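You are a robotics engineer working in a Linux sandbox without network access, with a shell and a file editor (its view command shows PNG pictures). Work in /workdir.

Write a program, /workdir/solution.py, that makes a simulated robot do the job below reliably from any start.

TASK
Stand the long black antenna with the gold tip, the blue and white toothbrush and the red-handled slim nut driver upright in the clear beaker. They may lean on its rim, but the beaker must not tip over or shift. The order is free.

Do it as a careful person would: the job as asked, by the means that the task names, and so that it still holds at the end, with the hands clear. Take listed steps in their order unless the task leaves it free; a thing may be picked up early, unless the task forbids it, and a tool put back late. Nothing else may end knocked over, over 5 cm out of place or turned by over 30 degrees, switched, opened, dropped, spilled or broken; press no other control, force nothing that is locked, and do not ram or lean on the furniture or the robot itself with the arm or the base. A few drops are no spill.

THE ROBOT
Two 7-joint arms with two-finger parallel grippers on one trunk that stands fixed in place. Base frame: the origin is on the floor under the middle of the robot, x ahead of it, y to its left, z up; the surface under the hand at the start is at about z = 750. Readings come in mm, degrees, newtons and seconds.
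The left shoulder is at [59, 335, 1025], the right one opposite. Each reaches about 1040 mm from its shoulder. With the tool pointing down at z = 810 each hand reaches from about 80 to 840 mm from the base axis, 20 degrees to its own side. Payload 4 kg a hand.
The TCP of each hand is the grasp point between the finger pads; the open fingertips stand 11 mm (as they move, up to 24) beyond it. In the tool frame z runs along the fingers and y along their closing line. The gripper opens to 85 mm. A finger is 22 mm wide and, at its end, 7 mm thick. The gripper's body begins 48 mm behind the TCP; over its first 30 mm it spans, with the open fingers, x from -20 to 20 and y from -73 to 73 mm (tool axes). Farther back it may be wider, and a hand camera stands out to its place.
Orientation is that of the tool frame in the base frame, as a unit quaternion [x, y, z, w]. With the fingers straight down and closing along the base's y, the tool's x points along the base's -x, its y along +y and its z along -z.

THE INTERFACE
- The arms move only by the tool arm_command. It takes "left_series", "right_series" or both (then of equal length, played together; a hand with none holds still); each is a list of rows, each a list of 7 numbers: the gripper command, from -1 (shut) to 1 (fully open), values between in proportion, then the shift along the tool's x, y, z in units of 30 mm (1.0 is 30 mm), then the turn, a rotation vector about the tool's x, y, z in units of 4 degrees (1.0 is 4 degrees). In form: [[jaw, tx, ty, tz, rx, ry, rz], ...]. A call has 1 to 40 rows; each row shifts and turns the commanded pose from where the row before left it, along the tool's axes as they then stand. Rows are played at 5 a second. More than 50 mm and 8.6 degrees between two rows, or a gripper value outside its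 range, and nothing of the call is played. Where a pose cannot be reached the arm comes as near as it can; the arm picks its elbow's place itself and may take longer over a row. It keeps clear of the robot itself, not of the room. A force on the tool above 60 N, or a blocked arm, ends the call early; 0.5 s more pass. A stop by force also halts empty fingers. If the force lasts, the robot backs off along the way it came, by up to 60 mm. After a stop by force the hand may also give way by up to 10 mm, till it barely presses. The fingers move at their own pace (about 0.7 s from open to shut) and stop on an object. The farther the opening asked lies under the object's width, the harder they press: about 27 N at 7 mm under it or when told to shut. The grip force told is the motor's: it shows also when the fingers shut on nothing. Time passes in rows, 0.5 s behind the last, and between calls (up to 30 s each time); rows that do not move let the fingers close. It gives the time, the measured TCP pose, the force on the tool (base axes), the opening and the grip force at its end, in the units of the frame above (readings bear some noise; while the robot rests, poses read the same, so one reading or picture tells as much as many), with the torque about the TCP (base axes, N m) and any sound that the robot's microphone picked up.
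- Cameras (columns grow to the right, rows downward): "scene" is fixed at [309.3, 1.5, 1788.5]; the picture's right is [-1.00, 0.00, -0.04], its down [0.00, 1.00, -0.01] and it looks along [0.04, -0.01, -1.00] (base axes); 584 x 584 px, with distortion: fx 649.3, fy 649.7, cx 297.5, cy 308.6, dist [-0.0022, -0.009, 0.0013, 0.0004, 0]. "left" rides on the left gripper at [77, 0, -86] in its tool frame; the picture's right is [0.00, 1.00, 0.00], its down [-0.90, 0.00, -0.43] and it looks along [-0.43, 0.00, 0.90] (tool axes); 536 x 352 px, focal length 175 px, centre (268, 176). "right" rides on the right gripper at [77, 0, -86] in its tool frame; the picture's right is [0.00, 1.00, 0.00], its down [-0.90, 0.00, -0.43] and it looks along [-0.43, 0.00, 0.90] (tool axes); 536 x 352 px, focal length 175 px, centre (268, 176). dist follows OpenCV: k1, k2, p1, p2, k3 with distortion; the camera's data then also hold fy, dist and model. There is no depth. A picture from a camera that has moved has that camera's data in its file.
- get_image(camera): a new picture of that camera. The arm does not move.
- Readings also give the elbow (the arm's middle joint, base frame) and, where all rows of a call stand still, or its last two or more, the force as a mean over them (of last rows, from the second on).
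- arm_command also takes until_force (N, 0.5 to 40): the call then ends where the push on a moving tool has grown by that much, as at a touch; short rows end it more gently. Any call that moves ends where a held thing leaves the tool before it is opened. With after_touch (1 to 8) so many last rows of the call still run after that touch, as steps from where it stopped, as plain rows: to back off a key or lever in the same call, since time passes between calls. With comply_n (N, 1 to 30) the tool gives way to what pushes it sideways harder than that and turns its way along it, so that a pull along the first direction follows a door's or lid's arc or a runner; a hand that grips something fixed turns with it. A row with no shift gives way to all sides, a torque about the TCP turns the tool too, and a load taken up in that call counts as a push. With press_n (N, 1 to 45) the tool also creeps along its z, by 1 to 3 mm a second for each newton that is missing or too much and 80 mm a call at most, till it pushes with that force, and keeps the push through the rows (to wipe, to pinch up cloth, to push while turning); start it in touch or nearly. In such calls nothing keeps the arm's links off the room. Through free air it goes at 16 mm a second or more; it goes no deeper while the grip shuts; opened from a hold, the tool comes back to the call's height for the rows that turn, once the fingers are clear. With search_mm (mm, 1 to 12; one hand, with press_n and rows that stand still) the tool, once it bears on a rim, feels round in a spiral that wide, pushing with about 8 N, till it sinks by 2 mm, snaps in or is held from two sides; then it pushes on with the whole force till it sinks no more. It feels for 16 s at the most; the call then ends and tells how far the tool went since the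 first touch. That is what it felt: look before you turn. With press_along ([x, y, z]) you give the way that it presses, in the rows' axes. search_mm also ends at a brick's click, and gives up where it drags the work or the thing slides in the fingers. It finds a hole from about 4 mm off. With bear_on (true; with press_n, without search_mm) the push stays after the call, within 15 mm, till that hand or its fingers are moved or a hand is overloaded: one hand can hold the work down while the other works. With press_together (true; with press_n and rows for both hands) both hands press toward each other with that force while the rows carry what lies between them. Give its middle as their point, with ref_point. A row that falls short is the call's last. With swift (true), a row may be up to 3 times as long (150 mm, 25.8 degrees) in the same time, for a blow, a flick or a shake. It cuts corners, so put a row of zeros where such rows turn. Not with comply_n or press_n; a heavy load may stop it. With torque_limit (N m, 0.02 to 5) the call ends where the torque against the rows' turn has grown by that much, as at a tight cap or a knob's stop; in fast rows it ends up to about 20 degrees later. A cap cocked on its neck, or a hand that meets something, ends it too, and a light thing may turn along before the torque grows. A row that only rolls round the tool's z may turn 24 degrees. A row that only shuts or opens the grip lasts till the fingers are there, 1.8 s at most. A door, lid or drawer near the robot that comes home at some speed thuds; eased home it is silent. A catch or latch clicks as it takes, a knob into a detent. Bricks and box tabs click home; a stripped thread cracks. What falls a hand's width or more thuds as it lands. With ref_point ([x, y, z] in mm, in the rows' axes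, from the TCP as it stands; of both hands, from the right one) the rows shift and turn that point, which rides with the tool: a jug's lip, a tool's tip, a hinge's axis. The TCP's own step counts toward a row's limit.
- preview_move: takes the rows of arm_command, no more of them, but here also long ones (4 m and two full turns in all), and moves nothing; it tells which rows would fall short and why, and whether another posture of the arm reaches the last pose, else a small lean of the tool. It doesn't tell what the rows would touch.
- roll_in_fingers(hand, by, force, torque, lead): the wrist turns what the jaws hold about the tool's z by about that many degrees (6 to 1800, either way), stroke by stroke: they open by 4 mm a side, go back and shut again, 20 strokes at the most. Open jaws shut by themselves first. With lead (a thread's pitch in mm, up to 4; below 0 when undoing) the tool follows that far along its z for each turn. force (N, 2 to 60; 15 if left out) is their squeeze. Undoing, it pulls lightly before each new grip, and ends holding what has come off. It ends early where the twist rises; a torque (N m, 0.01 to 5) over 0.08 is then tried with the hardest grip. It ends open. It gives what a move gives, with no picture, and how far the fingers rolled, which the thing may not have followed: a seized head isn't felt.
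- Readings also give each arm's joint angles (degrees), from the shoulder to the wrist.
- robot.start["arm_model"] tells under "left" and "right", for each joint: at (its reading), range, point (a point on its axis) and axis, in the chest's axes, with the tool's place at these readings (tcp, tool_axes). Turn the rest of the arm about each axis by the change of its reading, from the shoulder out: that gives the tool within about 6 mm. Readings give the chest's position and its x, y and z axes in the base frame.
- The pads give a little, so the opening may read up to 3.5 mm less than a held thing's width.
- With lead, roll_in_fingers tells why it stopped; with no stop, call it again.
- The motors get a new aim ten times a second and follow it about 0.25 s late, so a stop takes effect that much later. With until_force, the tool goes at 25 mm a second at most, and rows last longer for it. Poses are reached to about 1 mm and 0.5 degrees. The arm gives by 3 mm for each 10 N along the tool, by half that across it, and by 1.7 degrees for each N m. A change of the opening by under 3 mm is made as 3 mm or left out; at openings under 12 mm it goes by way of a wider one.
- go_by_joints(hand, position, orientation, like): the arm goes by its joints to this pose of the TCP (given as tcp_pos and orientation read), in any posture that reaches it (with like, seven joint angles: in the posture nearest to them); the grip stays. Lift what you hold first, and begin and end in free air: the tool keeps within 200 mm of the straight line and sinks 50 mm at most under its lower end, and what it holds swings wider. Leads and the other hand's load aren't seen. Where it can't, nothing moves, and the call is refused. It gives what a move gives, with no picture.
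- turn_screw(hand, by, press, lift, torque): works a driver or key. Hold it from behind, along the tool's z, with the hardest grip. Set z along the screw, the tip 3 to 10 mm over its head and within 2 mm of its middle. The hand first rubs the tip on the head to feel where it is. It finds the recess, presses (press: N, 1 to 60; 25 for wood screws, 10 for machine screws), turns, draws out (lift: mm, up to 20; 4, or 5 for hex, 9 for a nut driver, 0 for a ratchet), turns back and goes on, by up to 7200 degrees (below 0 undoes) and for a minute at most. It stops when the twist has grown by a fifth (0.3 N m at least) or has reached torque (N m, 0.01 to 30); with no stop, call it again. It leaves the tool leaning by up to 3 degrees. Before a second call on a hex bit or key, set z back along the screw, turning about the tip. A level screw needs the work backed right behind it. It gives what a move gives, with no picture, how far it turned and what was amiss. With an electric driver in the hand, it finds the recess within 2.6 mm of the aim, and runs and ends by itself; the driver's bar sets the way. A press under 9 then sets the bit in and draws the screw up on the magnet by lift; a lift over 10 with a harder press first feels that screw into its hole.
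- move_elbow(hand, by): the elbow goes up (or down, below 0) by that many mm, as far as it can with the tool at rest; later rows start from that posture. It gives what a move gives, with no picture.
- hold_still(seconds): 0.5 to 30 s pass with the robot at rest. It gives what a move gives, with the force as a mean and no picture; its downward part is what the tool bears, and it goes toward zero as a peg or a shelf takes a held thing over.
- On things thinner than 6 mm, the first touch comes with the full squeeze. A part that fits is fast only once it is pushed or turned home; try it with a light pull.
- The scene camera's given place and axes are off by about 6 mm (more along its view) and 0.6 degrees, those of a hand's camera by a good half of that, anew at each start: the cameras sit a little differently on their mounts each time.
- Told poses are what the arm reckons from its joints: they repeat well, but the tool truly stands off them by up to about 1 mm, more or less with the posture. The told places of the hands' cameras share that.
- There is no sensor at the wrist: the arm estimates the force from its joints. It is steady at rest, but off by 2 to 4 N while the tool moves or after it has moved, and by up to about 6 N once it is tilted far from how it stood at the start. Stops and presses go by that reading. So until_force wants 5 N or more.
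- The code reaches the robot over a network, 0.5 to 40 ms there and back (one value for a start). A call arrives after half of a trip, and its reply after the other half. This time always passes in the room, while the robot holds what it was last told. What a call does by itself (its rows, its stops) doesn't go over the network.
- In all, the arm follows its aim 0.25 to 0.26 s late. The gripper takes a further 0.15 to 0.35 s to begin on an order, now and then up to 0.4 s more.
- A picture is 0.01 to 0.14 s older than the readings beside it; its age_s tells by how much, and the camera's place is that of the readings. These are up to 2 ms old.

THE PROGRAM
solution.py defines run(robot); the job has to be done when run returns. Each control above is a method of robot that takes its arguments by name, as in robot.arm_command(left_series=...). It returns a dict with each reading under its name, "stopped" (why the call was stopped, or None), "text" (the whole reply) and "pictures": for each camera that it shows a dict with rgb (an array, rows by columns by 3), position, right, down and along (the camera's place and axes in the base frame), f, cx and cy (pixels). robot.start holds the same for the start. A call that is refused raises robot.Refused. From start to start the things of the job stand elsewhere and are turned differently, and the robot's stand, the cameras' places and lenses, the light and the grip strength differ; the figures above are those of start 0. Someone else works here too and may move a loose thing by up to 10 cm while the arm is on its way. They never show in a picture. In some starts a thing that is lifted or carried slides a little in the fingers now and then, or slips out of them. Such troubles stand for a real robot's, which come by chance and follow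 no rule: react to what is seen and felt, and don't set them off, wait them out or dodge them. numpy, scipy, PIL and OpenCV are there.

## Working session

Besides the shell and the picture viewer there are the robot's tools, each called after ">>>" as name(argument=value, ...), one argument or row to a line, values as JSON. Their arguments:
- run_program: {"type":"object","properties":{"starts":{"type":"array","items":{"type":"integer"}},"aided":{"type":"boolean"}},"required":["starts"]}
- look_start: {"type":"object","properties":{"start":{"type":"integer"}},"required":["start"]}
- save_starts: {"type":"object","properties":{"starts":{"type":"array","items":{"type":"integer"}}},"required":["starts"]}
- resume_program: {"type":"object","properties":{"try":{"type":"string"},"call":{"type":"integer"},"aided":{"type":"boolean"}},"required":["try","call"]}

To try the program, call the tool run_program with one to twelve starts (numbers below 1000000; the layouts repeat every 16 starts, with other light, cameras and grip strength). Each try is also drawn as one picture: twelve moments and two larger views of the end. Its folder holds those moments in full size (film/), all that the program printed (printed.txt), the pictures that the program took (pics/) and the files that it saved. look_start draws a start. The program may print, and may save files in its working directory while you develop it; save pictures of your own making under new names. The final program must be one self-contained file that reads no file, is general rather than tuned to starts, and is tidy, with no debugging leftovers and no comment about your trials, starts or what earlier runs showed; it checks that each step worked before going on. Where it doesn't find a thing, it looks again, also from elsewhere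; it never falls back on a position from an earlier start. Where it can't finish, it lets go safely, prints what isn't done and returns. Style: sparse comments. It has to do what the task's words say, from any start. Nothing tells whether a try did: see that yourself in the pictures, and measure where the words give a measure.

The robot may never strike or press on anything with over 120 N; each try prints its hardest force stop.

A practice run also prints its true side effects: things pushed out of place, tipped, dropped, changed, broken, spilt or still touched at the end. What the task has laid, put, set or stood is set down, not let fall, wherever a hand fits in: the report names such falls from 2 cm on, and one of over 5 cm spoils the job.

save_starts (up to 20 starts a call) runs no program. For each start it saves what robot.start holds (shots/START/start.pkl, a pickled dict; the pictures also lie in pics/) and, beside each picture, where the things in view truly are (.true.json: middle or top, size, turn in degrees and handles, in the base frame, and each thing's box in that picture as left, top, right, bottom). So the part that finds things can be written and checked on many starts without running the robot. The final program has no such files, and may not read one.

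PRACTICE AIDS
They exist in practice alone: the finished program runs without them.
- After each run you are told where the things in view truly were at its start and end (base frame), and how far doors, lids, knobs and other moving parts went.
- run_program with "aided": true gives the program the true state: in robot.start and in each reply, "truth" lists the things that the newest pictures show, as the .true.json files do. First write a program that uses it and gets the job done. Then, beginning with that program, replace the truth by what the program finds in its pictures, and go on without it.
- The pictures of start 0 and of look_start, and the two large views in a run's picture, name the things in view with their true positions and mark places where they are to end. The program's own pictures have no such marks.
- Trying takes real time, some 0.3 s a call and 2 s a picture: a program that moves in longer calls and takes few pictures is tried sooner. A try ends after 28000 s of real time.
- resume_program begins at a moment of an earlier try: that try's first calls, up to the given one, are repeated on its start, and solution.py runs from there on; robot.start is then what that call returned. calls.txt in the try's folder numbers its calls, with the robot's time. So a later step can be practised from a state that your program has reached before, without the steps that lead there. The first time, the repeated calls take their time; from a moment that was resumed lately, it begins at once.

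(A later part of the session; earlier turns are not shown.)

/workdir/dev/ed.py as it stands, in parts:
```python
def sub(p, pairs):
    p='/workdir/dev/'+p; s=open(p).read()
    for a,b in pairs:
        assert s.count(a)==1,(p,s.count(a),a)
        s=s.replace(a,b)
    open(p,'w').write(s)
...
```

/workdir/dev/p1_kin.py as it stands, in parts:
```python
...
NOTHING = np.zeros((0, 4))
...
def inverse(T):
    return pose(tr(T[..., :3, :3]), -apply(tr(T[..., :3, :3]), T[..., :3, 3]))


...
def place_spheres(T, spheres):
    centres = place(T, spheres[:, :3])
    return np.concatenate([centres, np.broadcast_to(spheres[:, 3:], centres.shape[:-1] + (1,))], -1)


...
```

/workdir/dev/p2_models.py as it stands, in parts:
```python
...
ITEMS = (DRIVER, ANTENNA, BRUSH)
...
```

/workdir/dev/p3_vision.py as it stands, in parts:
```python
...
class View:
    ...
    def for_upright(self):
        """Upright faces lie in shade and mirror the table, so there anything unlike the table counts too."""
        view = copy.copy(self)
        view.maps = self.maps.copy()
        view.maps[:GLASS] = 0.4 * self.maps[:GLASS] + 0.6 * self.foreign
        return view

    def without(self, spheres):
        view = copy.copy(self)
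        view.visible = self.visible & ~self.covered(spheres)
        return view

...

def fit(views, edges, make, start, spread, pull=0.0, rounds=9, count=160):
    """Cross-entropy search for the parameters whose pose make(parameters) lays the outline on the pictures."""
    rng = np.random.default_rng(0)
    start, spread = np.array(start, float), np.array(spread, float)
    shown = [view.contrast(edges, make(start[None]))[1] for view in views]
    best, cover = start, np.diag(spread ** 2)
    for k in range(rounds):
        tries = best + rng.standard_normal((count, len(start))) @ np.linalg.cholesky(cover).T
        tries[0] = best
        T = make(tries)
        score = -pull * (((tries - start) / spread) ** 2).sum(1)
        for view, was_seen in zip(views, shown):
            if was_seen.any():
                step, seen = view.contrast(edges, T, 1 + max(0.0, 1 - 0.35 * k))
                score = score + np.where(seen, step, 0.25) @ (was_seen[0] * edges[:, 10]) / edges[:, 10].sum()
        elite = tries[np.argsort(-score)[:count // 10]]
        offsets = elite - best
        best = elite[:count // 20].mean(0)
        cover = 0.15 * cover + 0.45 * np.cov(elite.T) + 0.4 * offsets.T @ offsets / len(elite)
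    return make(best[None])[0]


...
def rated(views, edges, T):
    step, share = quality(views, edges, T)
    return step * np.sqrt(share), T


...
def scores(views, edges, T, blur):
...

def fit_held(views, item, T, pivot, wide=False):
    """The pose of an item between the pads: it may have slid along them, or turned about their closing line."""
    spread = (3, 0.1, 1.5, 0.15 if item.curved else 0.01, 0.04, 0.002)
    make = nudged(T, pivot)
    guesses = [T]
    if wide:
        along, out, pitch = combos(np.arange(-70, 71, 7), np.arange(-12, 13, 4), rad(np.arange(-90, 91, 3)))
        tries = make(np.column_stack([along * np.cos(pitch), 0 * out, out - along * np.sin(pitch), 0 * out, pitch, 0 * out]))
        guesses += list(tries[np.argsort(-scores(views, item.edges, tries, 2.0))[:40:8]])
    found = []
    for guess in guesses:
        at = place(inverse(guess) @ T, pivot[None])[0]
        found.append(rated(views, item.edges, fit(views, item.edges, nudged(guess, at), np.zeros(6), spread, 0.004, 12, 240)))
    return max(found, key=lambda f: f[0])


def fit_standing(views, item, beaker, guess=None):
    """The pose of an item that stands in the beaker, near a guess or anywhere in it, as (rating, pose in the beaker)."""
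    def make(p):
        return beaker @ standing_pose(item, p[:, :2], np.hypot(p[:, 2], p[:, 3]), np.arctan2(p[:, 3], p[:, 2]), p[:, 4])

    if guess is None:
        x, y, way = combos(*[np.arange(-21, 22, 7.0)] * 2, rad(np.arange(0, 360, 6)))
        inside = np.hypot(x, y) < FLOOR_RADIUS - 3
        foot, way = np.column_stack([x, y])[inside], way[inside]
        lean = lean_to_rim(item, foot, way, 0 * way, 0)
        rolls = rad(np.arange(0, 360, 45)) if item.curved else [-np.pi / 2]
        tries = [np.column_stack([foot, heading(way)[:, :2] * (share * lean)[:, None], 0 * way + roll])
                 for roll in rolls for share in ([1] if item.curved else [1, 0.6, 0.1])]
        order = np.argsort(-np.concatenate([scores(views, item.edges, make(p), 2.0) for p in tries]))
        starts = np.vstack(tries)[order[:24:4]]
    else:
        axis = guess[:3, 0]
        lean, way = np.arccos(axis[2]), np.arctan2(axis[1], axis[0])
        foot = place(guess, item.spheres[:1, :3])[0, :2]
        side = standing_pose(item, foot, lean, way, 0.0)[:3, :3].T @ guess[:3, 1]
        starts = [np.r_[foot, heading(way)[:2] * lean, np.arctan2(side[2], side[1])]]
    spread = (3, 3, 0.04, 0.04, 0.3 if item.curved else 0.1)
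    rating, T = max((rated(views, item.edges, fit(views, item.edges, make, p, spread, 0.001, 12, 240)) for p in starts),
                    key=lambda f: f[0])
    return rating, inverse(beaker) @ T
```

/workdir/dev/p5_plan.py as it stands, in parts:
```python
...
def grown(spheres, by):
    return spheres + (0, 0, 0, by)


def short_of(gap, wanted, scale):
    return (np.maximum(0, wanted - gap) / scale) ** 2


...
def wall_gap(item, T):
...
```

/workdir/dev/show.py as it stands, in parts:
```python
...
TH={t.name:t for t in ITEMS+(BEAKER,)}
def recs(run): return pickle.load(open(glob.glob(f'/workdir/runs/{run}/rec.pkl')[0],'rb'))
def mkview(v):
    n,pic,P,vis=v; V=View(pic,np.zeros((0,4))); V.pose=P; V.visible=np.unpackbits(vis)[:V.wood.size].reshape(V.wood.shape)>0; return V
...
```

```bash
cd /workdir && cat dev/p6_job.py
```

```text
# ---------------------------------------------------------------- the job

Held = namedtuple("Held", "item hand hold grasp")


class Job:
    SWEEP = [(400, -80), (400, 220), (400, -380), (650, 200), (650, -150), (450, 480), (620, -480)]

    def __init__(self, robot):
        self.robot, self.body = robot, Body(robot)
        self.world = World(self.body)
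        self.mounts = {camera: np.eye(4) for camera in HANDS + ("scene",)}
        self.finger_views = {hand: [] for hand in HANDS}
        self.held, self.missed_from = None, []

    # Getting about

    def travel(self, hand, q):
        body, world = self.body, self.world
        body.travel(hand, q, world.keep_out(12), world.drop_risk(body.load[hand]), self.check_grip)

    def park(self, hand):
        parked = self.world.parked
        if np.abs(self.body.joints(hand) - parked[hand]).max() < rad(5):
            return
        try:
            self.travel(hand, parked[hand])
        except Barred:
            self.travel(OTHER[hand], parked[OTHER[hand]])
            self.travel(hand, parked[hand])

    def rise(self, hand):
        T = self.body.tool(hand)
        if T[2, 3] < TABLE + LIFT + 20 and T[2, 2] < -0.7:
            self.body.line(hand, shifted(T, (TABLE + LIFT + 25 - T[2, 3]) * UP))

    # Looking

    def look(self, camera, picture=None):
        body, hidden = self.body, []
        picture = picture or self.robot.get_image(camera=camera)["pictures"][camera]
        for hand in HANDS:
            links, gripper = body.arms[hand].spheres(body.joints(hand), gripper_spheres(min(body.width(hand), 85)))
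            hidden += [gripper] if hand == camera else [links, gripper]
        view = View(picture, np.vstack(hidden), self.mounts[camera])
        if camera in HANDS and body.width(camera) > 84 and len(self.finger_views[camera]) < 8:
            self.finger_views[camera].append(view)
            mount, sharpness = fit_mount(self.finger_views[camera], body.tool(camera))
            if sharpness > 0.6:
                self.mounts[camera], view.pose = mount, view.told @ mount
        self.world.note_bare(view)
        return view

    def aim(self, hand, q):
        self.travel(hand, q)
        if self.body.opening[hand] < 85:
            self.body.grip(hand, 85)

    def inspect(self, target, elevations=(90, 70, 55), distances=(215, 270, 340), first=None, cost=None):
        """A view of the target from a free hand, or None where neither gets there."""
        body, world = self.body, self.world
        hands = [hand for hand in HANDS if not self.held or self.held.hand != hand]
        for hand in sorted(hands, key=lambda hand: (hand != first, -body.arms[hand].side * target[1])):
            q = world.lookout(hand, target, elevations, distances, world.beside_parked(hand), cost)
            if q is not None:
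                self.park(OTHER[hand])
                self.aim(hand, q)
                return self.look(hand)
        return None

    def overviews(self, views):
        if views:
            yield views
        for hand in HANDS:
            self.park(hand)
        yield [self.look(camera) for camera in self.mounts]
        for x, y in self.SWEEP:
            view = self.inspect(np.array([x, y, TABLE]), distances=(330, 280, 380))
            if view:
                yield [view]

    def recognise(self, view, thing, near=None):
        """The thing's pose if this close view shows it beyond doubt, or shows it well enough where it is expected."""
        if near is not None:
            rating, T = rated([view], thing.edges, refit([view], thing, near, 4))
            return T if rating > 0.5 * thing.clear.rating else None
        rating, T = max(search(view, thing), key=lambda f: f[0])
        return T if rating > thing.clear.rating and evenness(view, thing, T) > thing.clear.evenness else None

    def locate(self, thing, views=()):
        """The thing's pose on the table and a close view of it, from wider and wider searches."""
        dismissed = []
        for group in self.overviews(views):
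            for rating, T in leads(group, thing)[:3]:
                spot = thing.middle(T)
                if rating < 0.17 or sum(norm(spot - p) < 30 for p in dismissed) > 1:
                    continue
                for _ in range(3):
                    again = any(norm(spot - p) < 30 for p in dismissed)
                    view = self.inspect(spot, (60, 75, 90)) if again else self.inspect(spot)
                    T = view and self.recognise(view, thing)
                    if T is None:
                        break
                    if norm(thing.middle(T) - spot) < 30:
                        return T, view
                    spot = thing.middle(T)
                dismissed.append(spot)
        raise Trouble(f"the {thing.name} was not found")

    def survey(self, first):
        """Two views of the beaker and what stands in it, across each other."""
        world, views = self.world, []
        target = world.beaker[:3, 3] + (85 if world.unsure or world.standing else 45) * UP

        def cost(tools):
            eyes = place(tools, CAMERA[None])[:, 0]
            way = unit((eyes - target) * (1, 1, 0))
            total = sum(4 * (way @ unit((view.pose[:3, 3] - target) * (1, 1, 0))) ** 2 for view in views)
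            total += sum(2 * (norm(eyes - eye, axis=1) < 120) for eye in self.missed_from)
            sights = [world.sight_cost(tools, place(world.beaker @ T, item.spheres[8::2, :3]), world.upright_things(item))
                      for item, T in world.standing.items()]
            return total + np.mean(sights or [world.sight_cost(tools, target[None], NOTHING)], 0)

        for hand in (first, OTHER[first]):
            view = self.inspect(target, (50, 62, 40), (240, 290, 350), hand, cost)
            views += [view] if view else []
        if not views:
            raise Trouble("no hand can look at the beaker")
        return views

    def find_beaker(self, views=()):
        world = self.world
        world.beaker, top = self.locate(BEAKER, views)
        views = self.survey("right")
        world.beaker = fit_beaker([top] + views, world.beaker)
        self.check_contents(views)

    def check_beaker(self, first="right"):
        """Makes sure of where the beaker is and of what stands in it, looking twice if something is missing."""
        world = self.world
        for _ in range(2):
            expected, views = set(world.standing), self.survey(first)
            rating, T = rated(views, BEAKER.edges, fit_beaker(views, world.beaker))
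            if rating < BEAKER_SEEN:
                world.unsure = True
                self.find_beaker(views)
            else:
                world.beaker = T if norm(T - world.beaker) > 3 else (T + world.beaker) / 2
                self.check_contents(views)
            if expected.issubset(world.standing):
                break

    def check_contents(self, views):
        """Finds each item that was let go over the beaker in it, or notes it as lost."""
        world = self.world
        upright = [view.for_upright() for view in views]
        for item, T in world.standing.items():
            world.standing[item] = fit_standing(upright, item, world.beaker, T)[1]
        for item in (item for item in ITEMS if item in world.standing or item in world.lost):
            rest = [view.without(grown(world.upright_things(but=item), 1)) for view in upright]
            guesses = [world.standing.pop(item), None] if item in world.standing else [None]
            rating, T = max((fit_standing(rest, item, world.beaker, guess) for guess in guesses), key=lambda f: f[0])
            if presence(views, item, world.beaker @ T, rating) > item.clear.presence:
                world.standing[item] = T
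                world.lost.discard(item)
            else:
                world.lost.add(item)
        world.unsure = False
        self.missed_from = self.missed_from + [view.pose[:3, 3] for view in views] if world.lost else []

    # Taking an item

    def holding(self):
        item, hand = self.held[:2]
        return 2 < self.body.width(hand) < 2 * item.profile[:, 3].max() + 3

    def check_grip(self):
        if self.held and not self.holding():
            raise Trouble(f"the {self.held.item.name} is not in the fingers")

    def set_hold(self, hold):
        self.held = self.held._replace(hold=hold)
        self.body.load[self.held.hand] = grown(place_spheres(hold, self.held.item.spheres[::2]), 3)

    def let_go(self, *spreads):
        item, hand = self.held[:2]
        self.body.grip(hand, *(self.body.width(hand) + np.array(spreads)))
        self.held, self.body.load[hand] = None, NOTHING

    def find_again(self, item, hand):
        self.rise(hand)
        self.world.lying[item] = self.locate(item, [self.look(hand)])[0]

    def pick(self, item, plan):
        """Closes the fingers on the lying item; False where it turns out to lie elsewhere."""
        body, world, hand = self.body, self.world, plan.hand
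        self.park(OTHER[hand])
        body.grip(hand, item.width(plan.settings[0]) + SPREAD)
        self.travel(hand, plan.joints)
        for height, tolerance in ((35, 15), (10, 8), (None, 7)):
            view, expected = self.look(hand), world.lying.pop(item)
            T = self.recognise(view, item, expected)
            if T is None or item.apart(T, expected) > tolerance:
                self.find_again(item, hand)
                return False
            world.lying[item] = T = T if height else expected
            G = grasp_pose(item, T, *plan.settings)
            if height and (body.line(hand, shifted(G, height * UP), 15) or body.miss(hand, shifted(G, height * UP)) > 4):
                raise Trouble(f"the {hand} hand did not get down to the {item.name}")
        if body.line(hand, shifted(G, -1.5 * UP), step=1.5, until_force=6):
            body.line(hand, shifted(body.tool(hand), 0.5 * UP))
        del world.lying[item]
        if body.tool(hand)[2, 3] > G[2, 3] + 4:
            raise Trouble(f"the fingers landed on something beside the {item.name}")
        body.grip(hand, 0)
        G = body.tool(hand)
        hold = inverse(G) @ T
        self.held = Held(item, hand, None, G)
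        self.set_hold(shifted(hold, -EY * place(hold, item.centre([plan.settings[0]]))[0, 1]))
        self.check_grip()
        return True

    def lift(self):
        _, hand, _, G = self.held
        self.body.line(hand, shifted(G, 15 * UP), step=6)
        self.check_grip()
        self.rise(hand)
        self.check_grip()

    def drag(self, by):
        item, hand, _, G = self.held
        for goal, step in ((2.5 * UP, 2), (by + 2.5 * UP, 5), (by + 0.5 * UP, 2)):
            if self.body.line(hand, shifted(G, goal), step, until_force=10):
                break
        self.let_go(SPREAD)
        self.find_again(item, hand)

    def put_back(self):
        """Lays the held item down where it was taken."""
        item, hand, _, G = self.held
        body, world = self.body, self.world
        path = shifted(G, np.array([[LIFT + 60], [LIFT], [0]]) * UP)
        way = body.choose(hand, path[None], np.zeros(1), world.obstacles(), gripper_spheres(8), world.beside_parked(hand))
        if not way:
            raise Trouble(f"no way to lay the {item.name} down")
        self.park(OTHER[hand])
        self.travel(hand, way[2][0])
        body.line(hand, shifted(G, 12 * UP), step=5, until_force=12)
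        body.line(hand, G, step=1.5, until_force=8)
        self.let_go(SPREAD)
        self.find_again(item, hand)

    # Standing it in the beaker

    def watch(self, track, joints, eyes_tried):
        """Brings the free hand's camera to where it sees the held item and the beaker from the side."""
        item, hand, hold, _ = self.held
        body, world = self.body, self.world
        holder = np.vstack([body.other(OTHER[hand], q) for q in joints])
        stages = np.array([body.tool(hand) @ hold, track[0], track[2]])
        points, holders = place(stages, item.spheres[::2, :3]), stages @ inverse(hold)
        hidden = [grown(np.vstack([place_spheres(T, gripper_spheres(8)), world.upright_things()]), 4) for T in holders]
        target = points.mean((0, 1)) - 45 * UP

        def cost(tools):
            eyes = place(tools, CAMERA[None])[:, 0]
            askew = 1 - np.abs(unit((eyes - target) * (1, 1, 0)) @ holders[1, :3, 1])
            sight = np.mean([world.sight_cost(tools, *stage) for stage in zip(points, hidden)], 0)
            return sight + 2 * askew + sum(norm(eyes - eye, axis=1) < 100 for eye in eyes_tried)

        q = world.lookout(OTHER[hand], target, (40, 28, 52), (280, 330, 390), holder, cost)
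        if q is None:
            raise Trouble(f"the {OTHER[hand]} hand cannot look at the {item.name}")
        self.aim(OTHER[hand], q)
        eyes_tried.append(place(body.tool(OTHER[hand]), CAMERA[None])[0])

    def check_hold(self, outside):
        """Updates how the item sits in the fingers and where the beaker is; False where either is in doubt."""
        item, hand, hold, _ = self.held
        body, world = self.body, self.world
        self.check_grip()
        view, expected = self.look(OTHER[hand]), body.tool(hand) @ hold
        rating, beaker = rated([view], BEAKER.edges, fit_beaker([view], world.beaker, 2))
        if rating < BEAKER_SEEN or norm(beaker - world.beaker) > 6:
            world.unsure = True
            return False
        view = view.trued(BEAKER.middle(beaker), BEAKER.middle(world.beaker))
        things = world.upright_things()
        in_front = (things[:, :2] - item.middle(expected)[:2]) @ unit(view.pose[:2, 3] - world.beaker[:2, 3]) > 0
        views = [view.for_upright().without(things[in_front])]
        pivot = item.centre(place(inverse(hold), UP[None] * (fingertip(8.0) - item.rest))[0, 0])
        rating, T = fit_held(views, item, expected, pivot)
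        if outside and rating < 1.5 * UPRIGHT_SEEN:
            found = fit_held(views, item, expected, pivot, wide=True)
            rating, T = found if found[0] > rating + 0.08 else (rating, T)
        if rating > max(rated(views, item.edges, expected)[0] + (0.03 if outside else 0.08), UPRIGHT_SEEN):
            self.set_hold(inverse(body.tool(hand)) @ T)
        return rating > UPRIGHT_SEEN or not outside

    def approach(self, eyes_tried):
        """Brings the held item beside the beaker and looks it over; its track into the beaker, or None."""
        item, hand, hold, _ = self.held
        body, world = self.body, self.world
        slots = world.slots(item)
        way = world.insertion(item, hand, hold, slots, body.joints(hand), world.beside_parked(hand))
        if not way:
            raise Trouble(f"no way into the beaker for the {item.name}")
        self.park(OTHER[hand])
        self.travel(hand, way[2][0])
        self.watch(*way[1:], eyes_tried)
        if not self.check_hold(outside=True):
            return None
        way = world.insertion(item, hand, self.held.hold, slots, body.joints(hand), body.other(hand), body.tool(hand))
        return way and inverse(world.beaker) @ way[1]

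    def bring(self, T, step, **options):
        """Moves the held item's foot straight to a pose in the beaker's frame; True where it got there."""
        _, hand, hold, _ = self.held
        goal = self.world.beaker @ T @ inverse(hold)
        stopped = self.body.line(hand, goal, step, step / 2 + 0.5, hold[:3, 3], **options)
        self.check_grip()
        return not stopped and self.body.miss(hand, goal) < 4

    def in_beaker_frame(self):
        return inverse(self.world.beaker) @ self.body.tool(self.held.hand) @ self.held.hold

    def lower(self, track):
        """Follows the track down to the beaker's floor; False where something is amiss on the way."""
        item = self.held.item
        for T, step, options in ((track[0], 20, {}), (track[2], 4, {"until_force": 8})):
            if not self.bring(T, step, **options) or not self.check_hold(outside=not options):
                return False
            error = item.apart(self.in_beaker_frame(), T)
            if error > 20 or (error > 2 and not self.bring(T, 4)):
                return False
        if not self.bring(track[4], 4, until_force=8) or not self.bring(track[5], 2):
            return False
        if not self.bring(shifted(track[5], -HOVER * UP - 1.5 * track[5, :3, 0]), 0.8, until_force=5):
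            self.bring(shifted(self.in_beaker_frame(), 0.4 * UP), 1)
        return True

    def back_out(self):
        T = self.in_beaker_frame()
        if norm(T[:2, 3]) < RIM_OUTER + 25 and T[2, 3] < RIM_Z + 30 and T[2, 0] > 0.7:
            self.bring(shifted(T, T[:3, 0] * (RIM_Z + 35 - T[2, 3]) / T[2, 0]), 8)

    def insert(self):
        item, hand = self.held[:2]
        body, world, eyes_tried = self.body, self.world, []
        for _ in range(4):
            track = self.approach(eyes_tried)
            if track is not None and self.lower(track):
                break
            self.back_out()
            if world.unsure or world.standing:
                self.check_beaker()
        else:
            raise Trouble(f"the {item.name} did not get into the beaker")
        world.standing[item], world.unsure = shifted(track[5], -HOVER * UP), True
        self.let_go(4, 9, RELEASE)
        body.line(hand, body.tool(hand) @ pose(np.eye(3), -RETREAT * UP), step=10)
        self.check_beaker(OTHER[hand])

    # The whole job

    def stand(self, item):
        world = self.world
        if item not in world.lying:
            # A lost item that is not found on the table is looked for in the beaker again.
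            world.unsure = item in world.lost
            world.lying[item] = self.locate(item)[0]
            world.lost.discard(item)
            world.unsure = False
        if len(world.lying) > 1:
            world.arrange()
        plan = world.plan(item, world.slots(item), world.grasps(item))
        plan, by = (plan, None) if plan else world.drag(item)
        if not plan:
            del world.lying[item]
            raise Trouble(f"no way to take the {item.name}")
        try:
            if not self.pick(item, plan):
                return
            if by is None:
                self.lift()
                self.insert()
            else:
                self.drag(by)
        except (Trouble, self.robot.Refused):
            world.tried.append((item, plan.hand, plan.settings))
            raise

    def free_hands(self):
        """Gets both hands empty and into free air."""
        if self.held and self.holding():
            self.back_out()
            self.rise(self.held.hand)
            self.put_back()
        elif self.held:
            self.world.lost.add(self.held.item)
            self.world.unsure = True
            self.let_go(RELEASE)
        for hand in HANDS:
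            self.rise(hand)

    def attempt(self, step, *arguments):
        try:
            step(*arguments)
        except (Trouble, self.robot.Refused) as why:
            print(f"Setback: {why}")
            return False
        return True

    def take_stock(self, views):
        world = self.world
        if world.beaker is None:
            self.find_beaker(views)
        for item in ITEMS:
            if item not in world.lying and item not in world.standing:
                world.lying[item] = self.locate(item, views)[0]

    def advance(self, item):
        self.free_hands()
        if self.world.beaker is None:
            self.find_beaker()
        elif self.world.unsure:
            self.check_beaker()
        if item not in self.world.standing:
            self.stand(item)

    def work(self):
        world, tries = self.world, dict.fromkeys(ITEMS, 0)
        self.attempt(self.take_stock, [self.look(name, self.robot.start["pictures"][name]) for name in self.mounts])
        while todo := [item for item in ITEMS if (item not in world.standing or world.unsure) and tries[item] < 12]:
            item = min(todo, key=lambda item: (item in world.standing, tries[item] // 4))
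            tries[item] += 1
            self.attempt(self.advance, item)
        self.attempt(self.free_hands)
        for hand in HANDS:
            self.attempt(self.park, hand)
        missing = [item.name for item in ITEMS if item not in world.standing]
        print("Not done, not seen standing in the beaker: " + ", ".join(missing) if missing else
              "All three stand in the beaker.")


def run(robot):
    Job(robot).work()
```

```bash
cd /workdir && cat dev/z_log.py dev/show.py dev/lib.py dev/brief.sh build.sh; cat /tmp/s1.py /tmp/s3.py /tmp/sl.py; ls runs | tail -50 | tr '\n' ' '
```

```text
# ---- dev logging
import time as _time, pickle as _pickle, traceback as _tb, functools as _ft
np.set_printoptions(precision=1, suppress=True, linewidth=170)
_S = dict(clock=0, truth={}, n=0, rec=[])
_TN = {'nut driver': 'nut driver', 'toothbrush': 'toothbrush', 'antenna': 'long antenna', 'beaker': 'beaker'}
_WATCH = False
_F = open('log.txt', 'w')
def _p(*a): print(f"[{_S['clock']:4.0f}]", *a, file=_F, flush=True)
def _tru(name):
    t = _S['truth'].get(_TN[name])
    return '' if not t else f"TRUE{[int(v) for v in t['centre']]} y{t['yaw']:.0f} t{t['tilt']} z{int(t['foot_top_z'][0])}"
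class _R:
    def __init__(s, r):
        s.r, s.start, s.Refused = r, r.start, r.Refused
        for t in r.start.get('truth') or []: _S['truth'][t['name']] = t
    def __getattr__(s, n):
        f = getattr(s.r, n)
        def g(**k):
            r = f(**k); _S['n'] += 1
            _S['clock'] = r.get('clock', _S['clock'])
            for t in r.get('truth') or []: _S['truth'][t['name']] = t
            if r.get('stopped') or r.get('sound'): _p('  STOP', _S['n'], n, (r.get('stopped') or '')[:75], '|', r.get('sound'))
            extra = [l for l in r['text'].split('\n') if ':' not in l[:24] and l.strip() and 'joints allow' not in l]
            if extra and n != 'get_image' and not r.get('stopped'): _p('  TEXT', _S['n'], extra)
            if n == 'get_image': r['pictures'][k['camera']]['n'] = _S['n']
            elif _WATCH and 'truth' in r and 'job' in _S and (_S['job'].world.standing or _S['job'].held):
                j = _S['job']; tr_ = {t['name']: t for t in s.r.get_image(camera='scene')['truth']}; _S['n'] += 1
                for name in [i.name for i in j.world.standing] + ['beaker']:
                    t = tr_.get(_TN[name]); old = _S.setdefault('seen', {}).get(name)
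                    if t:
                        if old and norm(np.subtract(t['centre'], old[0])) > 2.5: _p('  MOVED', name, old, '->', t['centre'], '#', _S['n'] - 1, n, k.get('hand') or [x for x in k if 'series' in x])
                        _S['seen'][name] = (t['centre'], _S['n'] - 1)
            return r
        return g
def _wrap(owner, name, show):
    f = getattr(owner, name) if owner else globals()[name]
    @_ft.wraps(f)
    def g(*a, **k):
        t = _time.process_time(); r = f(*a, **k)
        m = show(r, *a, **k)
        if m is not None: _p(name, m, f"({_time.process_time() - t:.1f}s #{_S['n']})")
        return r
    setattr(owner, name, g) if owner else globals().__setitem__(name, g)
def _rec(tag, views, things):
    _S['rec'].append((tag, _S['n'], [(v.picture.get('n', 0), v.picture, v.pose, np.packbits(v.visible)) for v in views], [(t.name, T) for t, T in things]))
def _desc(item, T):
    ax = T[:3, 0]
    return f"foot{T[:3,3]} lean{np.degrees(np.arccos(ax[2])):.1f}@{np.degrees(np.arctan2(ax[1],ax[0])):.0f}"
def _s_recog(r, job, view, thing, near=None):
    if r is None:
        _rec('norecog', [view], [] if near is None else [(thing, near)]); return f"{thing.name} NONE {_tru(thing.name)}"
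    _rec('recog', [view], [(thing, r)])
    return f"{thing.name} {thing.middle(r)} yaw{np.degrees(np.arctan2(r[1,0],r[0,0])):.0f} q{rated([view],thing.edges,r)[0]:.2f} e{evenness(view,thing,r):.2f} {_tru(thing.name)}"
def _s_held(r, views, item, T, pivot, wide=False):
    d = inverse(T) @ r[1]; _rec('held', views, [(item, r[1]), (BEAKER, _S['job'].world.beaker)])
    return f"{item.name} wide={wide} q{r[0]:.2f} {rated(views,item.edges,T)[0]:.2f} d{place(d,pivot[None])[0]-pivot} r{np.degrees(rotvec(d[:3,:3]))} mid{item.middle(r[1])} {_desc(item, r[1])} {_tru(item.name)}"
def _s_stand(r, views, item, beaker, guess=None):
    if guess is not None: return None
    return f"{item.name} global={guess is None} q{r[0]:.2f} mid{item.middle(beaker@r[1])} {_desc(item, r[1])} {_tru(item.name)}"
_wrap(Job, 'recognise', _s_recog)
_wrap(None, 'fit_held', _s_held)
_wrap(None, 'fit_standing', _s_stand)
_wrap(Job, 'check_hold', lambda r, j, outside: f"{r} beaker {j.world.beaker[:2,3]} w{j.body.width(j.held[1])} {_tru('beaker')}")
def _s_fb(r, views, T, spread=3.0):
    import sys
    who = sys._getframe(2).f_code.co_name
    if who in ('check_hold', 'check_beaker', 'find_beaker'): return f"{who} {r[:2,3]} q{rated(views, BEAKER.edges, r)[0]:.2f}"
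_wrap(None, 'fit_beaker', _s_fb)
_wrap(Job, 'check_contents', lambda r, j, v: (_rec('survey', v, [(i, j.world.beaker @ T) for i, T in j.world.standing.items()] + [(BEAKER, j.world.beaker)]) or '') + ''.join(f"\n      IN {i.name} {_desc(i, T)} mid{i.middle(j.world.beaker @ T)} {_tru(i.name)}" for i, T in j.world.standing.items()) + f" lost={[i.name for i in j.world.lost]}")
_wrap(Job, 'lower', lambda r, j, t: f"{r} {_desc(j.held.item, j.in_beaker_frame())} want {_desc(j.held.item, t[5])} F{j.body.reading[j.held.hand + '_force']}")
_print = print
def print(*a, **k):
    if 'file' not in k: _print(f"[{_S['clock']:4.0f}] PRINT", *a, file=_F, flush=True)
    _print(*a, **k)
_wrap(Job, 'check_beaker', lambda r, j, *a: f"beaker {j.world.beaker[:2,3]} {_tru('beaker')}")
_wrap(Job, 'find_beaker', lambda r, j, *a: f"beaker {j.world.beaker[:2,3]} {_tru('beaker')} mounts {[j.mounts[h][:3,3] for h in HANDS]}")
_wrap(Job, 'pick', lambda r, j, it, pl: f"{it.name} {r} w{j.body.width(pl.hand)}" + (f" z{j.held[3][2,3]-TABLE:.1f}" if j.held else ''))
_wrap(None, 'presence', lambda r, v, it, T, q: f"{it.name} {r > it.clear.presence} {r:.2f} q{q:.2f}")
_wrap(Body, 'follow', lambda r, b, h, route, c: None if r is None else f'REFUSED {h} {np.degrees(r[0])} tool{b.tool(h)[:3,3]}')
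_wrap(World, 'arrange', lambda r, w: str({k.name: round(np.degrees(wrap(v))) for k, v in w.bearings.items()}))
_wrap(World, 'plan', lambda r, w, it, *a: None if w is not _S['job'].world else f"{it.name} {r and (round(float(r[0]),1), r[1], int(r[2][0]), round(np.degrees(r[2][1])), int(r[2][2]))}")
_wrap(World, 'insertion', lambda r, w, it, h, hold, sl, since, other, near=None: None if not _S['job'].held or w is not _S['job'].world else f"near={near is not None} " + (f"{r[0]:.1f} {_desc(it, inverse(w.beaker)@r[1][-1])}" if r else 'NONE'))
_run = run
_init = Job.__init__
def _i(s, r): _S['job'] = s; _init(s, r)
Job.__init__ = _i
def run(robot):
    try: _run(_R(robot))
    except Exception as e: _p(_tb.format_exc()); print('CRASH', repr(e))
    _p('end calls', _S['n'], 'cpu', round(_time.process_time()))
    _pickle.dump(_S['rec'], open('rec.pkl', 'wb'))
exec(open('/workdir/dev/lib.py').read())
TH={t.name:t for t in ITEMS+(BEAKER,)}
def recs(run): return pickle.load(open(glob.glob(f'/workdir/runs/{run}/rec.pkl')[0],'rb'))
def mkview(v):
    n,pic,P,vis=v; V=View(pic,np.zeros((0,4))); V.pose=P; V.visible=np.unpackbits(vis)[:V.wood.size].reshape(V.wood.shape)>0; return V
if __name__=='__main__':
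    R=recs(sys.argv[1]); ims=[]
    if len(sys.argv)==2: print([(i,r[0],r[1]) for i,r in enumerate(R)]); sys.exit()
    half=int(os.environ.get('H',130)); k=float(os.environ.get('K',2))
    for i in sys.argv[2:]:
        tag,n,views,things=R[int(i)]
        for v in views:
            V=mkview(v); th=[(TH[nm].edges,T) for nm,T in things]
            c=TH[things[0][0]].middle(things[0][1]) if things else V.pose[:3,3]+200*V.pose[:3,2]
            im=draw(V,[] if os.environ.get('RAW') else th,k,half,c,True); cv2.putText(im,f'{i} {tag} #{v[0]}',(4,14),0,.5,(255,255,0),1); ims.append(im)
    sheet(ims,int(os.environ.get('N',min(len(ims),4 if len(ims)>6 or len(ims)==4 else 3))))
import pickle,json,time,glob,sys,os
for f in sorted(glob.glob('/workdir/dev/p[0-9]_*.py')): exec(compile(open(f).read(),f,'exec'))
np.set_printoptions(precision=2,suppress=True,linewidth=170)
class Fake:
    class Refused(Exception): pass
    def __init__(s,start): s.start=start
def load(s):
    d=pickle.load(open(f'/workdir/shots/{s}/start.pkl','rb')); T={}
    for c in ['scene','left','right']:
        for t in json.load(open(f'/workdir/shots/{s}/pics/000_{c}.true.json'))['things']: T.setdefault(t['name'],t)
    return d,T
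TN={'nut driver':'nut driver','toothbrush':'toothbrush','antenna':'long antenna'}
def true_lying(it,t):
    yaw=rad(t['yaw']); c=np.array(t['centre'],float)
    if it.curved: yaw+=np.pi; c=c-np.cross(UP,heading(yaw))*16
    return it.lying(c[0],c[1],yaw)
def draw(view,items,k=3,half=70,centre=None,mask=False):
    u,v=view.pixels(place(inverse(view.pose),np.array([centre]))); u,v=int(u[0]),int(v[0])
    rgb=view.picture['rgb'].copy()
    if mask: rgb[~view.visible]=rgb[~view.visible]//2+np.uint8([0,0,90])
    u=int(np.clip(u,0,rgb.shape[1]));v=int(np.clip(v,0,rgb.shape[0]))
    im=cv2.copyMakeBorder(rgb,half,half,half,half,0)[v:v+2*half,u:u+2*half]
    im=cv2.resize(im,None,fx=k,fy=k,interpolation=cv2.INTER_CUBIC)
    for e,T in items:
        T=inverse(view.pose)@T; c=place(T,e[:,:3]); al=e[:,3:6]@T[:3,:3].T; ray=unit(c); ac=unit(np.cross(al,ray))
        n=np.where(e[:,6:7]==0,np.cross(ray,ac),ac*e[:,6:7]); up=(ac@T[:3,2])**2
        r=np.where(e[:,6]==0,e[:,7],np.sqrt(e[:,7]**2*(1-up)+e[:,8]**2*up))
        for a,b in zip(*view.pixels(c+n*r[:,None])):
            if abs(a)<3000 and abs(b)<3000: cv2.circle(im,(int((a-u+half+.5)*k),int((b-v+half+.5)*k)),1,(0,255,0),-1)
    return im
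def sheet(ims,n,path='/workdir/pics/a.png'):
    ims=ims+[ims[0]*0]*(-len(ims)%n)
    cv2.imwrite(path,np.vstack([np.hstack(ims[i:i+n]) for i in range(0,len(ims),n)])[...,::-1])
#!/bin/bash
for f in /workdir/runs/$1/log.txt; do echo "== $f"; grep -E "$2" $f | sed -E 's/ \([0-9.]+s (#[0-9]+)\)/ \1/' | cut -c1-${3:-170}; done
#!/bin/bash
cd /workdir
cat dev/p[0-9]_*.py > solution.py
if [ "$1" != final ]; then cat dev/z_log.py >> solution.py; fi
python -m pyflakes solution.py 2>/dev/null; python -c "import ast;ast.parse(open('solution.py').read())"
import sys
sys.argv=[sys.argv[0]]+sys.argv[1:]
part=int(sys.argv[1]); __name__='x'
exec(open('/workdir/dev/show.py').read())
out=[]
runs=sorted(os.path.basename(os.path.dirname(p)) for p in glob.glob('/workdir/runs/01[2-9]_*/rec.pkl'))
for run in runs[part::2]:
    for k,(tag,n,views,things) in enumerate(recs(run)):
        if tag!='survey': continue
        V=[mkview(v) for v in views]; th={nm:T for nm,T in things}; B=th.pop('beaker')
        up=[v.for_upright() for v in V]
        for item in ITEMS:
            others=np.vstack([NOTHING]+[place_spheres(T,TH[nm].spheres) for nm,T in th.items() if nm!=item.name])
            rest=[v.without(grown(others,1)) for v in up]
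            gs=[None]+([inverse(B)@th[item.name]] if item.name in th else [])
            q,T=max((fit_standing(rest,item,B,g) for g in gs),key=lambda f:f[0])
            out.append((run,k,item.name,item.name in th,q,B@T,others))
pickle.dump(out,open(f'/tmp/s1_{part}.pkl','wb'))
__name__='x'
exec(open('/workdir/dev/show.py').read())
D=pickle.load(open('/tmp/s1_0.pkl','rb'))+pickle.load(open('/tmp/s1_1.pkl','rb'))
C={}
rows={}
for run,k,nm,pres,q,T,others in D:
    if run not in C: C={run:recs(run)}
    V=[mkview(v) for v in C[run][k][2]]; item=TH[nm]
    if (run,k,nm) in (('015_start105',29,'toothbrush'),('015_start101',28,'toothbrush')): pres=True
    if run=='015_start105' and k>29: continue
    rows.setdefault((nm,pres),[]).append((round(float(presence(V,item,T,q)),2),run[4:],k))
for key in sorted(rows): print(key,len(rows[key]),sorted(rows[key],reverse=not key[1])[:4])
import re,glob
for f in sorted(glob.glob('/workdir/runs/01[35-9]_*/log.txt')+glob.glob('/workdir/runs/0[2-9]*/log.txt')):
    seq=[];plan=None;cur=None
    for l in open(f):
        m=re.match(r'\[ *(\d+)\] (.*)',l)
        if not m: continue
        t,s=int(m[1]),m[2]
        if (m:=re.match(r"plan (nut|ant|too)\S* ?\S* ?(None|\(\S+ '(.)\S+ (\d+), (-?\d+))",s)): plan=m[3] and m[3]+m[4]
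        if (m:=re.match(r'pick (nut|ant|too).* True',s)) and plan: cur=[m[1][0]+plan,t]; seq.append(cur)
        if 'not in the fingers' in s and cur: cur[0]+=f'!{t-cur[1]}'
    if any('!' in c[0] for c in seq): print(f[14:-8],' '.join(c[0] for c in seq))
007_start1 007_start2 008_start1 008_start2 009_start2 010_start1 010_start2 011_start13 011_start2 011_start6 012_start0 012_start3 012_start4 013_start11 013_start12 013_start3 013_start4 013_start7 014_start13 014_start2 015_start101 015_start102 015_start104 015_start105 015_start106 015_start110 015_start111 015_start112 016_start105 016_start113 016_start114 016_start115 016_start116 016_start119 016_start123 016_start124 016_start125 017_start203 017_start204 017_start205 017_start206 017_start207 017_start208 017_start209 017_start210 017_start211 017_start212 017_start213 017_start214 018_start209 
```

```bash
cd /workdir && python /tmp/sl.py; dev/brief.sh '017_start209' "PRINT|STOP|presence|global=|pick |check_beaker beaker|REFUSED|IN " 200 | tail -60; H=110 K=3 N=2 python dev/show.py 017_start209 75
```

```text
013_start11 nr104 al115 tl125!40 tl138
013_start4 nl118 al115!104 tr125
013_start7 nl118 al115!3 al115 tl108
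015_start104 nl118 al115 tl138!3 tl125
015_start110 nl118 al115!3 al115 tl125
016_start123 nl118!2 nr118!10 nr104 al115 tl125
017_start206 nl118 al115!9 tl125!4 tl138
017_start207 nl118!3 nl104 al115 tl125
017_start209 nl118!12 nl104!4 al115 tr125 nl104!1 nr118!14 nl118!1 nl118!8 nl118!3 nl118
017_start211 nl118 al115 tr125!4 tl125!3 tr138!10 tl138
017_start213 nl118 al115!7 al115 tl125!7 tl138
017_start214 nl118!3 nr118!2 nl104 al115 tl125!13 tl138!62 tl108!15 tl138
[ 897] fit_standing toothbrush global=True q0.28 mid[381.9   3.  833.3] foot[13.8 -9.7  4.8] lean34.2@148  #437
[ 897] presence toothbrush True 0.49 q0.28 #437
      IN antenna foot[16.4  2.6  3.5] lean8.3@26 mid[444.9  -6.4 855.2] 
      IN toothbrush foot[13.8 -9.7  4.8] lean34.2@148 mid[381.9   3.  833.3]  lost=['nut driver'] #437
[ 897] check_beaker beaker [413.4 -15.7]  #437
[ 945] pick nut driver True w6.0 z26.8 #462
[ 946] PRINT Setback: the nut driver is not in the fingers
[ 981] fit_standing nut driver global=True q0.10 mid[428.3 -45.9 831.2] foot[  6.8 -21.3   4.1] lean9.0@-47  #482
[ 981] presence nut driver False 0.10 q0.10 #482
[ 981] fit_standing antenna global=True q0.69 mid[444.8  -6.5 855.3] foot[16.4  4.4  3.5] lean8.0@18  #482
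[ 981] presence antenna True 0.94 q0.69 #482
[ 981] fit_standing toothbrush global=True q0.48 mid[382.9  -3.4 839.3] foot[ 9.8 -2.9  4.4] lean26.8@159  #482
[ 981] presence toothbrush True 0.73 q0.48 #482
      IN antenna foot[16.4  4.4  3.5] lean8.0@18 mid[444.8  -6.5 855.3] 
      IN toothbrush foot[ 9.9 -3.   4.4] lean26.8@159 mid[382.9  -3.5 839.2]  lost=['nut driver'] #482
[ 981] check_beaker beaker [413.1 -15.7]  #482
[1021] pick nut driver True w6.0 z26.7 #504
[1029]   STOP 508 go_by_joints stopped (left hand): the held thing left the tool; the commanded pose is no | None
[1029] PRINT Setback: the nut driver is not in the fingers
[1078] fit_standing nut driver global=True q0.08 mid[419.2  10.2 831.3] foot[ 3.3 15.7  4. ] lean7.8@75  #534
[1078] presence nut driver False 0.08 q0.08 #534
[1078] fit_standing antenna global=True q0.59 mid[444.3  -6.5 855.2] foot[16.9  1.4  3.5] lean8.2@31  #534
[1078] presence antenna True 0.84 q0.59 #534
[1078] fit_standing toothbrush global=True q0.25 mid[389.7  -0.9 843.8] foot[ 0.4 -4.9  4. ] lean19.0@140  #534
[1078] presence toothbrush True 0.50 q0.30 #534
      IN antenna foot[16.8  1.4  3.5] lean8.3@31 mid[444.3  -6.5 855.2] 
      IN toothbrush foot[10.1 -3.5  4.5] lean27.1@158 mid[383.1  -3.2 839.1]  lost=['nut driver'] #534
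[1078] check_beaker beaker [413.1 -15.7]  #534
[1118] pick nut driver True w6.0 z26.3 #555
[1121]   STOP 557 arm_command stopped in row 6 (left hand): the held thing left the tool; the commanded p | None
[1121] PRINT Setback: the nut driver is not in the fingers
[1169] fit_standing nut driver global=True q0.13 mid[440.3 -12.2 831.1] foot[14.2 -2.6  4.3] lean10.1@28  #583
[1169] presence nut driver False 0.13 q0.13 #583
[1169] fit_standing antenna global=True q0.69 mid[445.9  -7.8 855.2] foot[17.1  1.7  3.5] lean8.1@26  #583
[1169] presence antenna True 0.94 q0.69 #583
[1169] fit_standing toothbrush global=True q0.32 mid[385.   -4.  838.1] foot[14.1 -1.3  4.5] lean28.4@163  #583
[1169] presence toothbrush True 0.49 q0.34 #583
      IN antenna foot[17.3  1.3  3.5] lean8.2@28 mid[445.9  -7.7 855.2] 
      IN toothbrush foot[10.1 -4.2  4.5] lean27.5@160 mid[383.   -5.2 838.8]  lost=['nut driver'] #583
[1169] check_beaker beaker [414.1 -16.1]  #583
[1212] pick nut driver True w6.0 z26.0 #606
[1240]   STOP 620 arm_command stopped in row 9 (left hand): the force on the tool changed by as much as w | None
[1266] fit_standing antenna global=True q0.67 mid[445.1  -5.8 854.9] foot[15.   0.8  3.6] lean9.8@31  #634
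[1266] presence antenna True 0.92 q0.67 #634
[1266] fit_standing toothbrush global=True q0.45 mid[383.1  -5.6 831.8] foot[ 19.3 -14.8   4.9] lean35.9@153  #634
[1266] presence toothbrush True 0.71 q0.46 #634
      IN antenna foot[15.   0.8  3.6] lean9.8@31 mid[445.1  -5.8 854.9] 
      IN toothbrush foot[ 20.2 -14.3   4.9] lean36.4@154 mid[383.1  -5.4 831.4]  lost=[] #634
[1266] check_beaker beaker [413.6 -15.8]  #634
[1369] fit_standing nut driver global=True q0.29 mid[413.5  -1.1 831.2] foot[-2.  14.   3.2] lean1.5@22  #681
[1369] presence nut driver True 0.54 q0.29 #681
[1369] fit_standing antenna global=True q0.67 mid[445.9  -6.3 854.8] foot[15.1  0.6  3.6] lean10.0@29  #681
[1369] presence antenna True 0.92 q0.67 #681
[1369] fit_standing toothbrush global=True q0.45 mid[390.6 -16.1 846.6] foot[-4.9  8.   3.7] lean12.1@-156  #681
[1369] presence toothbrush True 0.70 q0.45 #681
      IN nut driver foot[-1.5 13.8  3.1] lean1.2@26 mid[413.5  -1.3 831.1] 
      IN antenna foot[15.1  0.6  3.6] lean10.0@29 mid[445.9  -6.3 854.8] 
      IN toothbrush foot[-4.9  8.   3.7] lean12.1@-156 mid[390.6 -16.1 846.6]  lost=[] #681
[1369] check_beaker beaker [413.6 -15.8]  #681
[1386] PRINT All three stand in the beaker.
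```

View /workdir/pics/a.png

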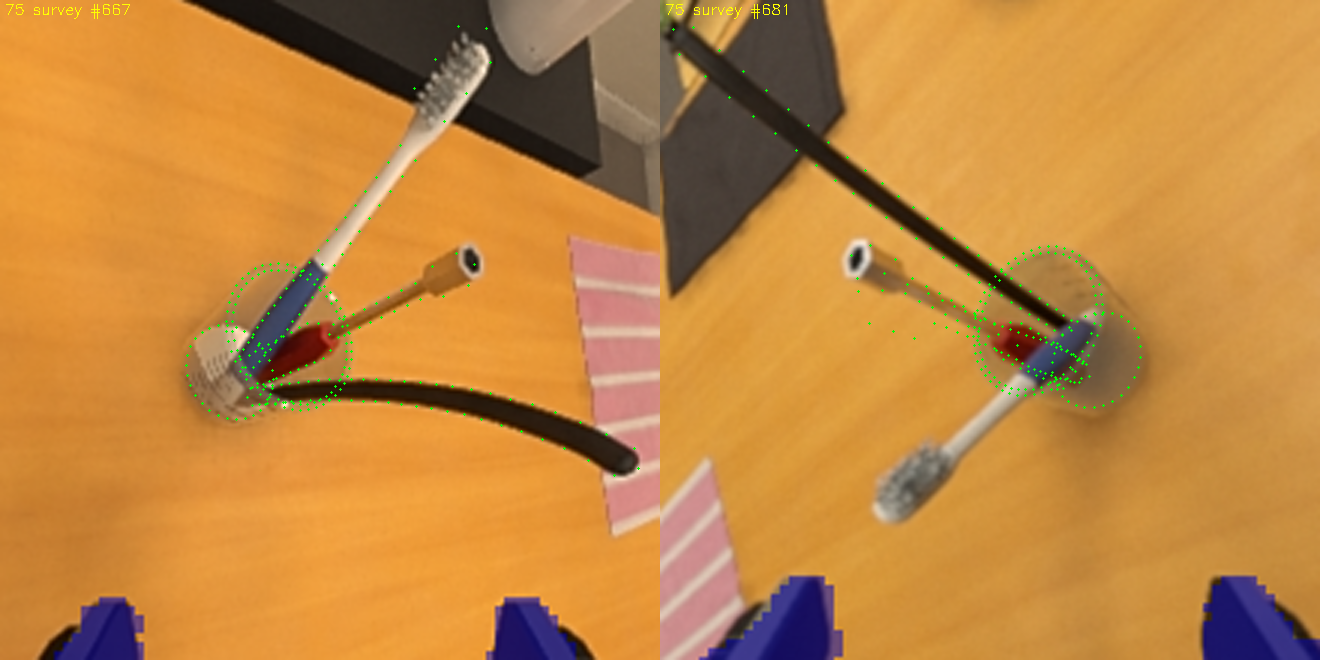

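```bash
cd /workdir && ls runs/017_start209 runs/017_start209/film | head -40; tail -5 runs/017_start209/printed.txt; cat dev/ed.py; H=110 K=3 N=2 python dev/show.py 017_start206 18
```

```text
runs/017_start209:
calls.txt
film
film.png
log.txt
pics
printed.txt
rec.pkl
solution.py

runs/017_start209/film:
00_0s.png
01_61s.png
02_103s.png
03_159s.png
04_253s.png
05_405s.png
06_562s.png
07_745s.png
08_885s.png
09_1045s.png
10_1184s.png
11_1386s.png
Setback: the nut driver is not in the fingers
Setback: the nut driver is not in the fingers
Setback: the nut driver is not in the fingers
Setback: the nut driver is not in the fingers
All three stand in the beaker.
def sub(p, pairs):
    p='/workdir/dev/'+p; s=open(p).read()
    for a,b in pairs:
        assert s.count(a)==1,(p,s.count(a),a)
        s=s.replace(a,b)
    open(p,'w').write(s)
def block(p,start,end,new):
    p='/workdir/dev/'+p; s=open(p).read(); assert s.count(start)==1,(s.count(start),start)
    i=s.index(start); j=s.index(end,i+len(start)) if end else len(s)
    open(p,'w').write(s[:i]+new+s[j:])
```

View /workdir/pics/a.png

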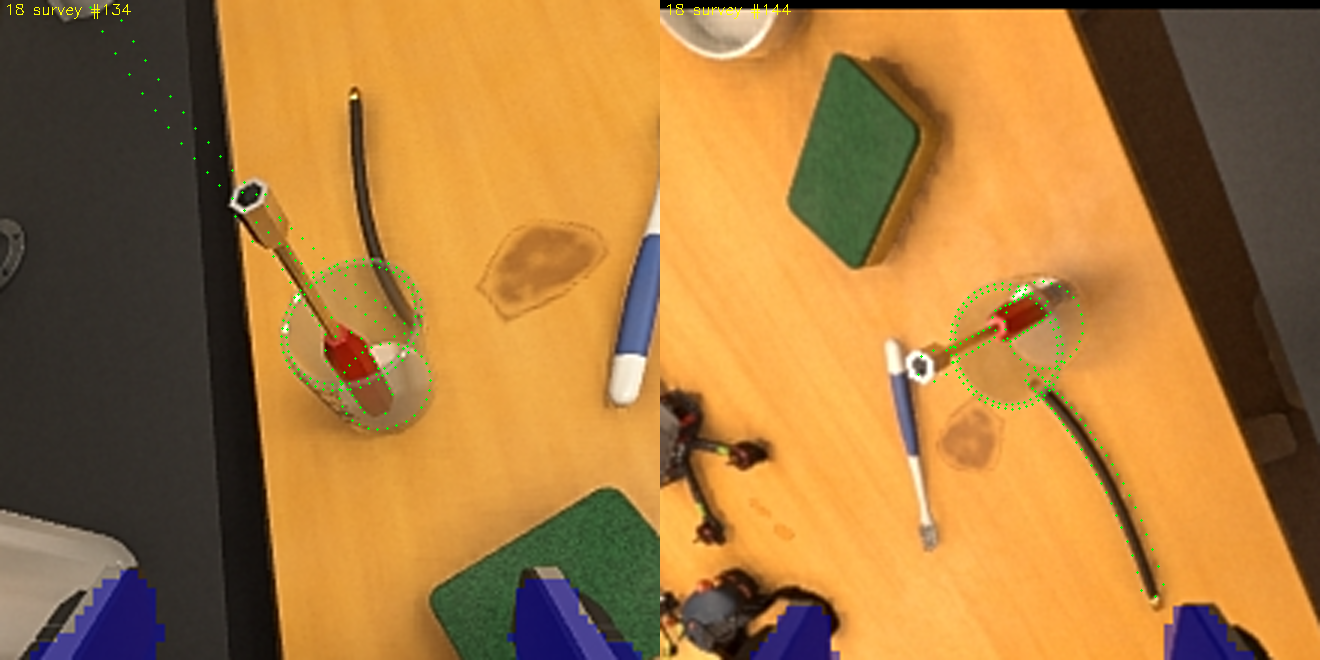

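```bash
cd /workdir && cat > /tmp/e1.py <<'EOF'
exec(open('/workdir/dev/ed.py').read())
sub('p3_vision.py',[
('''def fit(views, edges, make, start, spread, pull=0.0, rounds=9, count=160):''',
 '''def fit(views, edges, make, start, spread, pull=0.0, rounds=9, count=160, penalty=lambda T: 0):'''),
('''        score = -pull * (((tries - start) / spread) ** 2).sum(1)
''','''        score = -pull * (((tries - start) / spread) ** 2).sum(1) - penalty(T)
'''),
('''def fit_held(views''','''def agreement(views, edges, T):
    """The colour step over the whole outline, mostly by the view that shows it worst; hidden parts count little."""
    steps = [scores([view], edges, T[None], 1.0)[0] / edges[:, 10].sum() for view in views]
    return (np.mean(steps) + min(steps)) / 2


def fit_held(views'''),
('''
    if guess is None:
        x, y, way''','''
    def through_wall(T):
        return short_of(wall_gap(item, inverse(beaker) @ T), -3, 12)

    if guess is None:
        x, y, way'''),
('''    rating, T = max((rated(views, item.edges, fit(views, item.edges, make, p, spread, 0.001, 12, 240)) for p in starts),
                    key=lambda f: f[0])
    return rating, inverse(beaker) @ T''',
'''    found = [fit(views, item.edges, make, p, spread, 0.001, 12, 240, through_wall) for p in starts]
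    rating, T = max(((agreement(views, item.edges, T) - through_wall(T), T) for T in found), key=lambda f: f[0])
    return rating, inverse(beaker) @ T'''),
])
EOF
python /tmp/e1.py
cat > /tmp/s1.py <<'EOF'
import sys
part=int(sys.argv[1]); __name__='x'
exec(open('/workdir/dev/show.py').read())
out=[]
runs=sorted(os.path.basename(os.path.dirname(p)) for p in glob.glob('/workdir/runs/01[2-7]_*/rec.pkl')+glob.glob('/workdir/runs/019_*/rec.pkl')+glob.glob('/workdir/runs/02*/rec.pkl'))
for run in runs[part::2]:
    prev={}
    for k,(tag,n,views,things) in enumerate(recs(run)):
        if tag!='survey': continue
        V=[mkview(v) for v in views]; th={nm:T for nm,T in things}; B=th.pop('beaker')
        up=[v.for_upright() for v in V]
        for item in ITEMS:
            others=np.vstack([NOTHING]+[place_spheres(T,TH[nm].spheres) for nm,T in th.items() if nm!=item.name])
            rest=[v.without(grown(others,1)) for v in up]
            gs=[None]+([inverse(B)@prev.get(item.name,th[item.name])] if item.name in th else [])
            fits=[fit_standing(rest,item,B,g) for g in gs]
            q,T=max(fits,key=lambda f:f[0])
            out.append(dict(run=run,k=k,nm=item.name,pres=item.name in th,q=q,T=B@T,B=B,others=others,old=th.get(item.name),fits=fits))
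        prev=th
pickle.dump(out,open(f'/tmp/s1_{part}.pkl','wb'))
EOF
export OMP_NUM_THREADS=1; time (python /tmp/s1.py 0 & python /tmp/s1.py 1; wait)
```

```text
real	5m25.087s
user	10m16.105s
sys	0m1.924s
```

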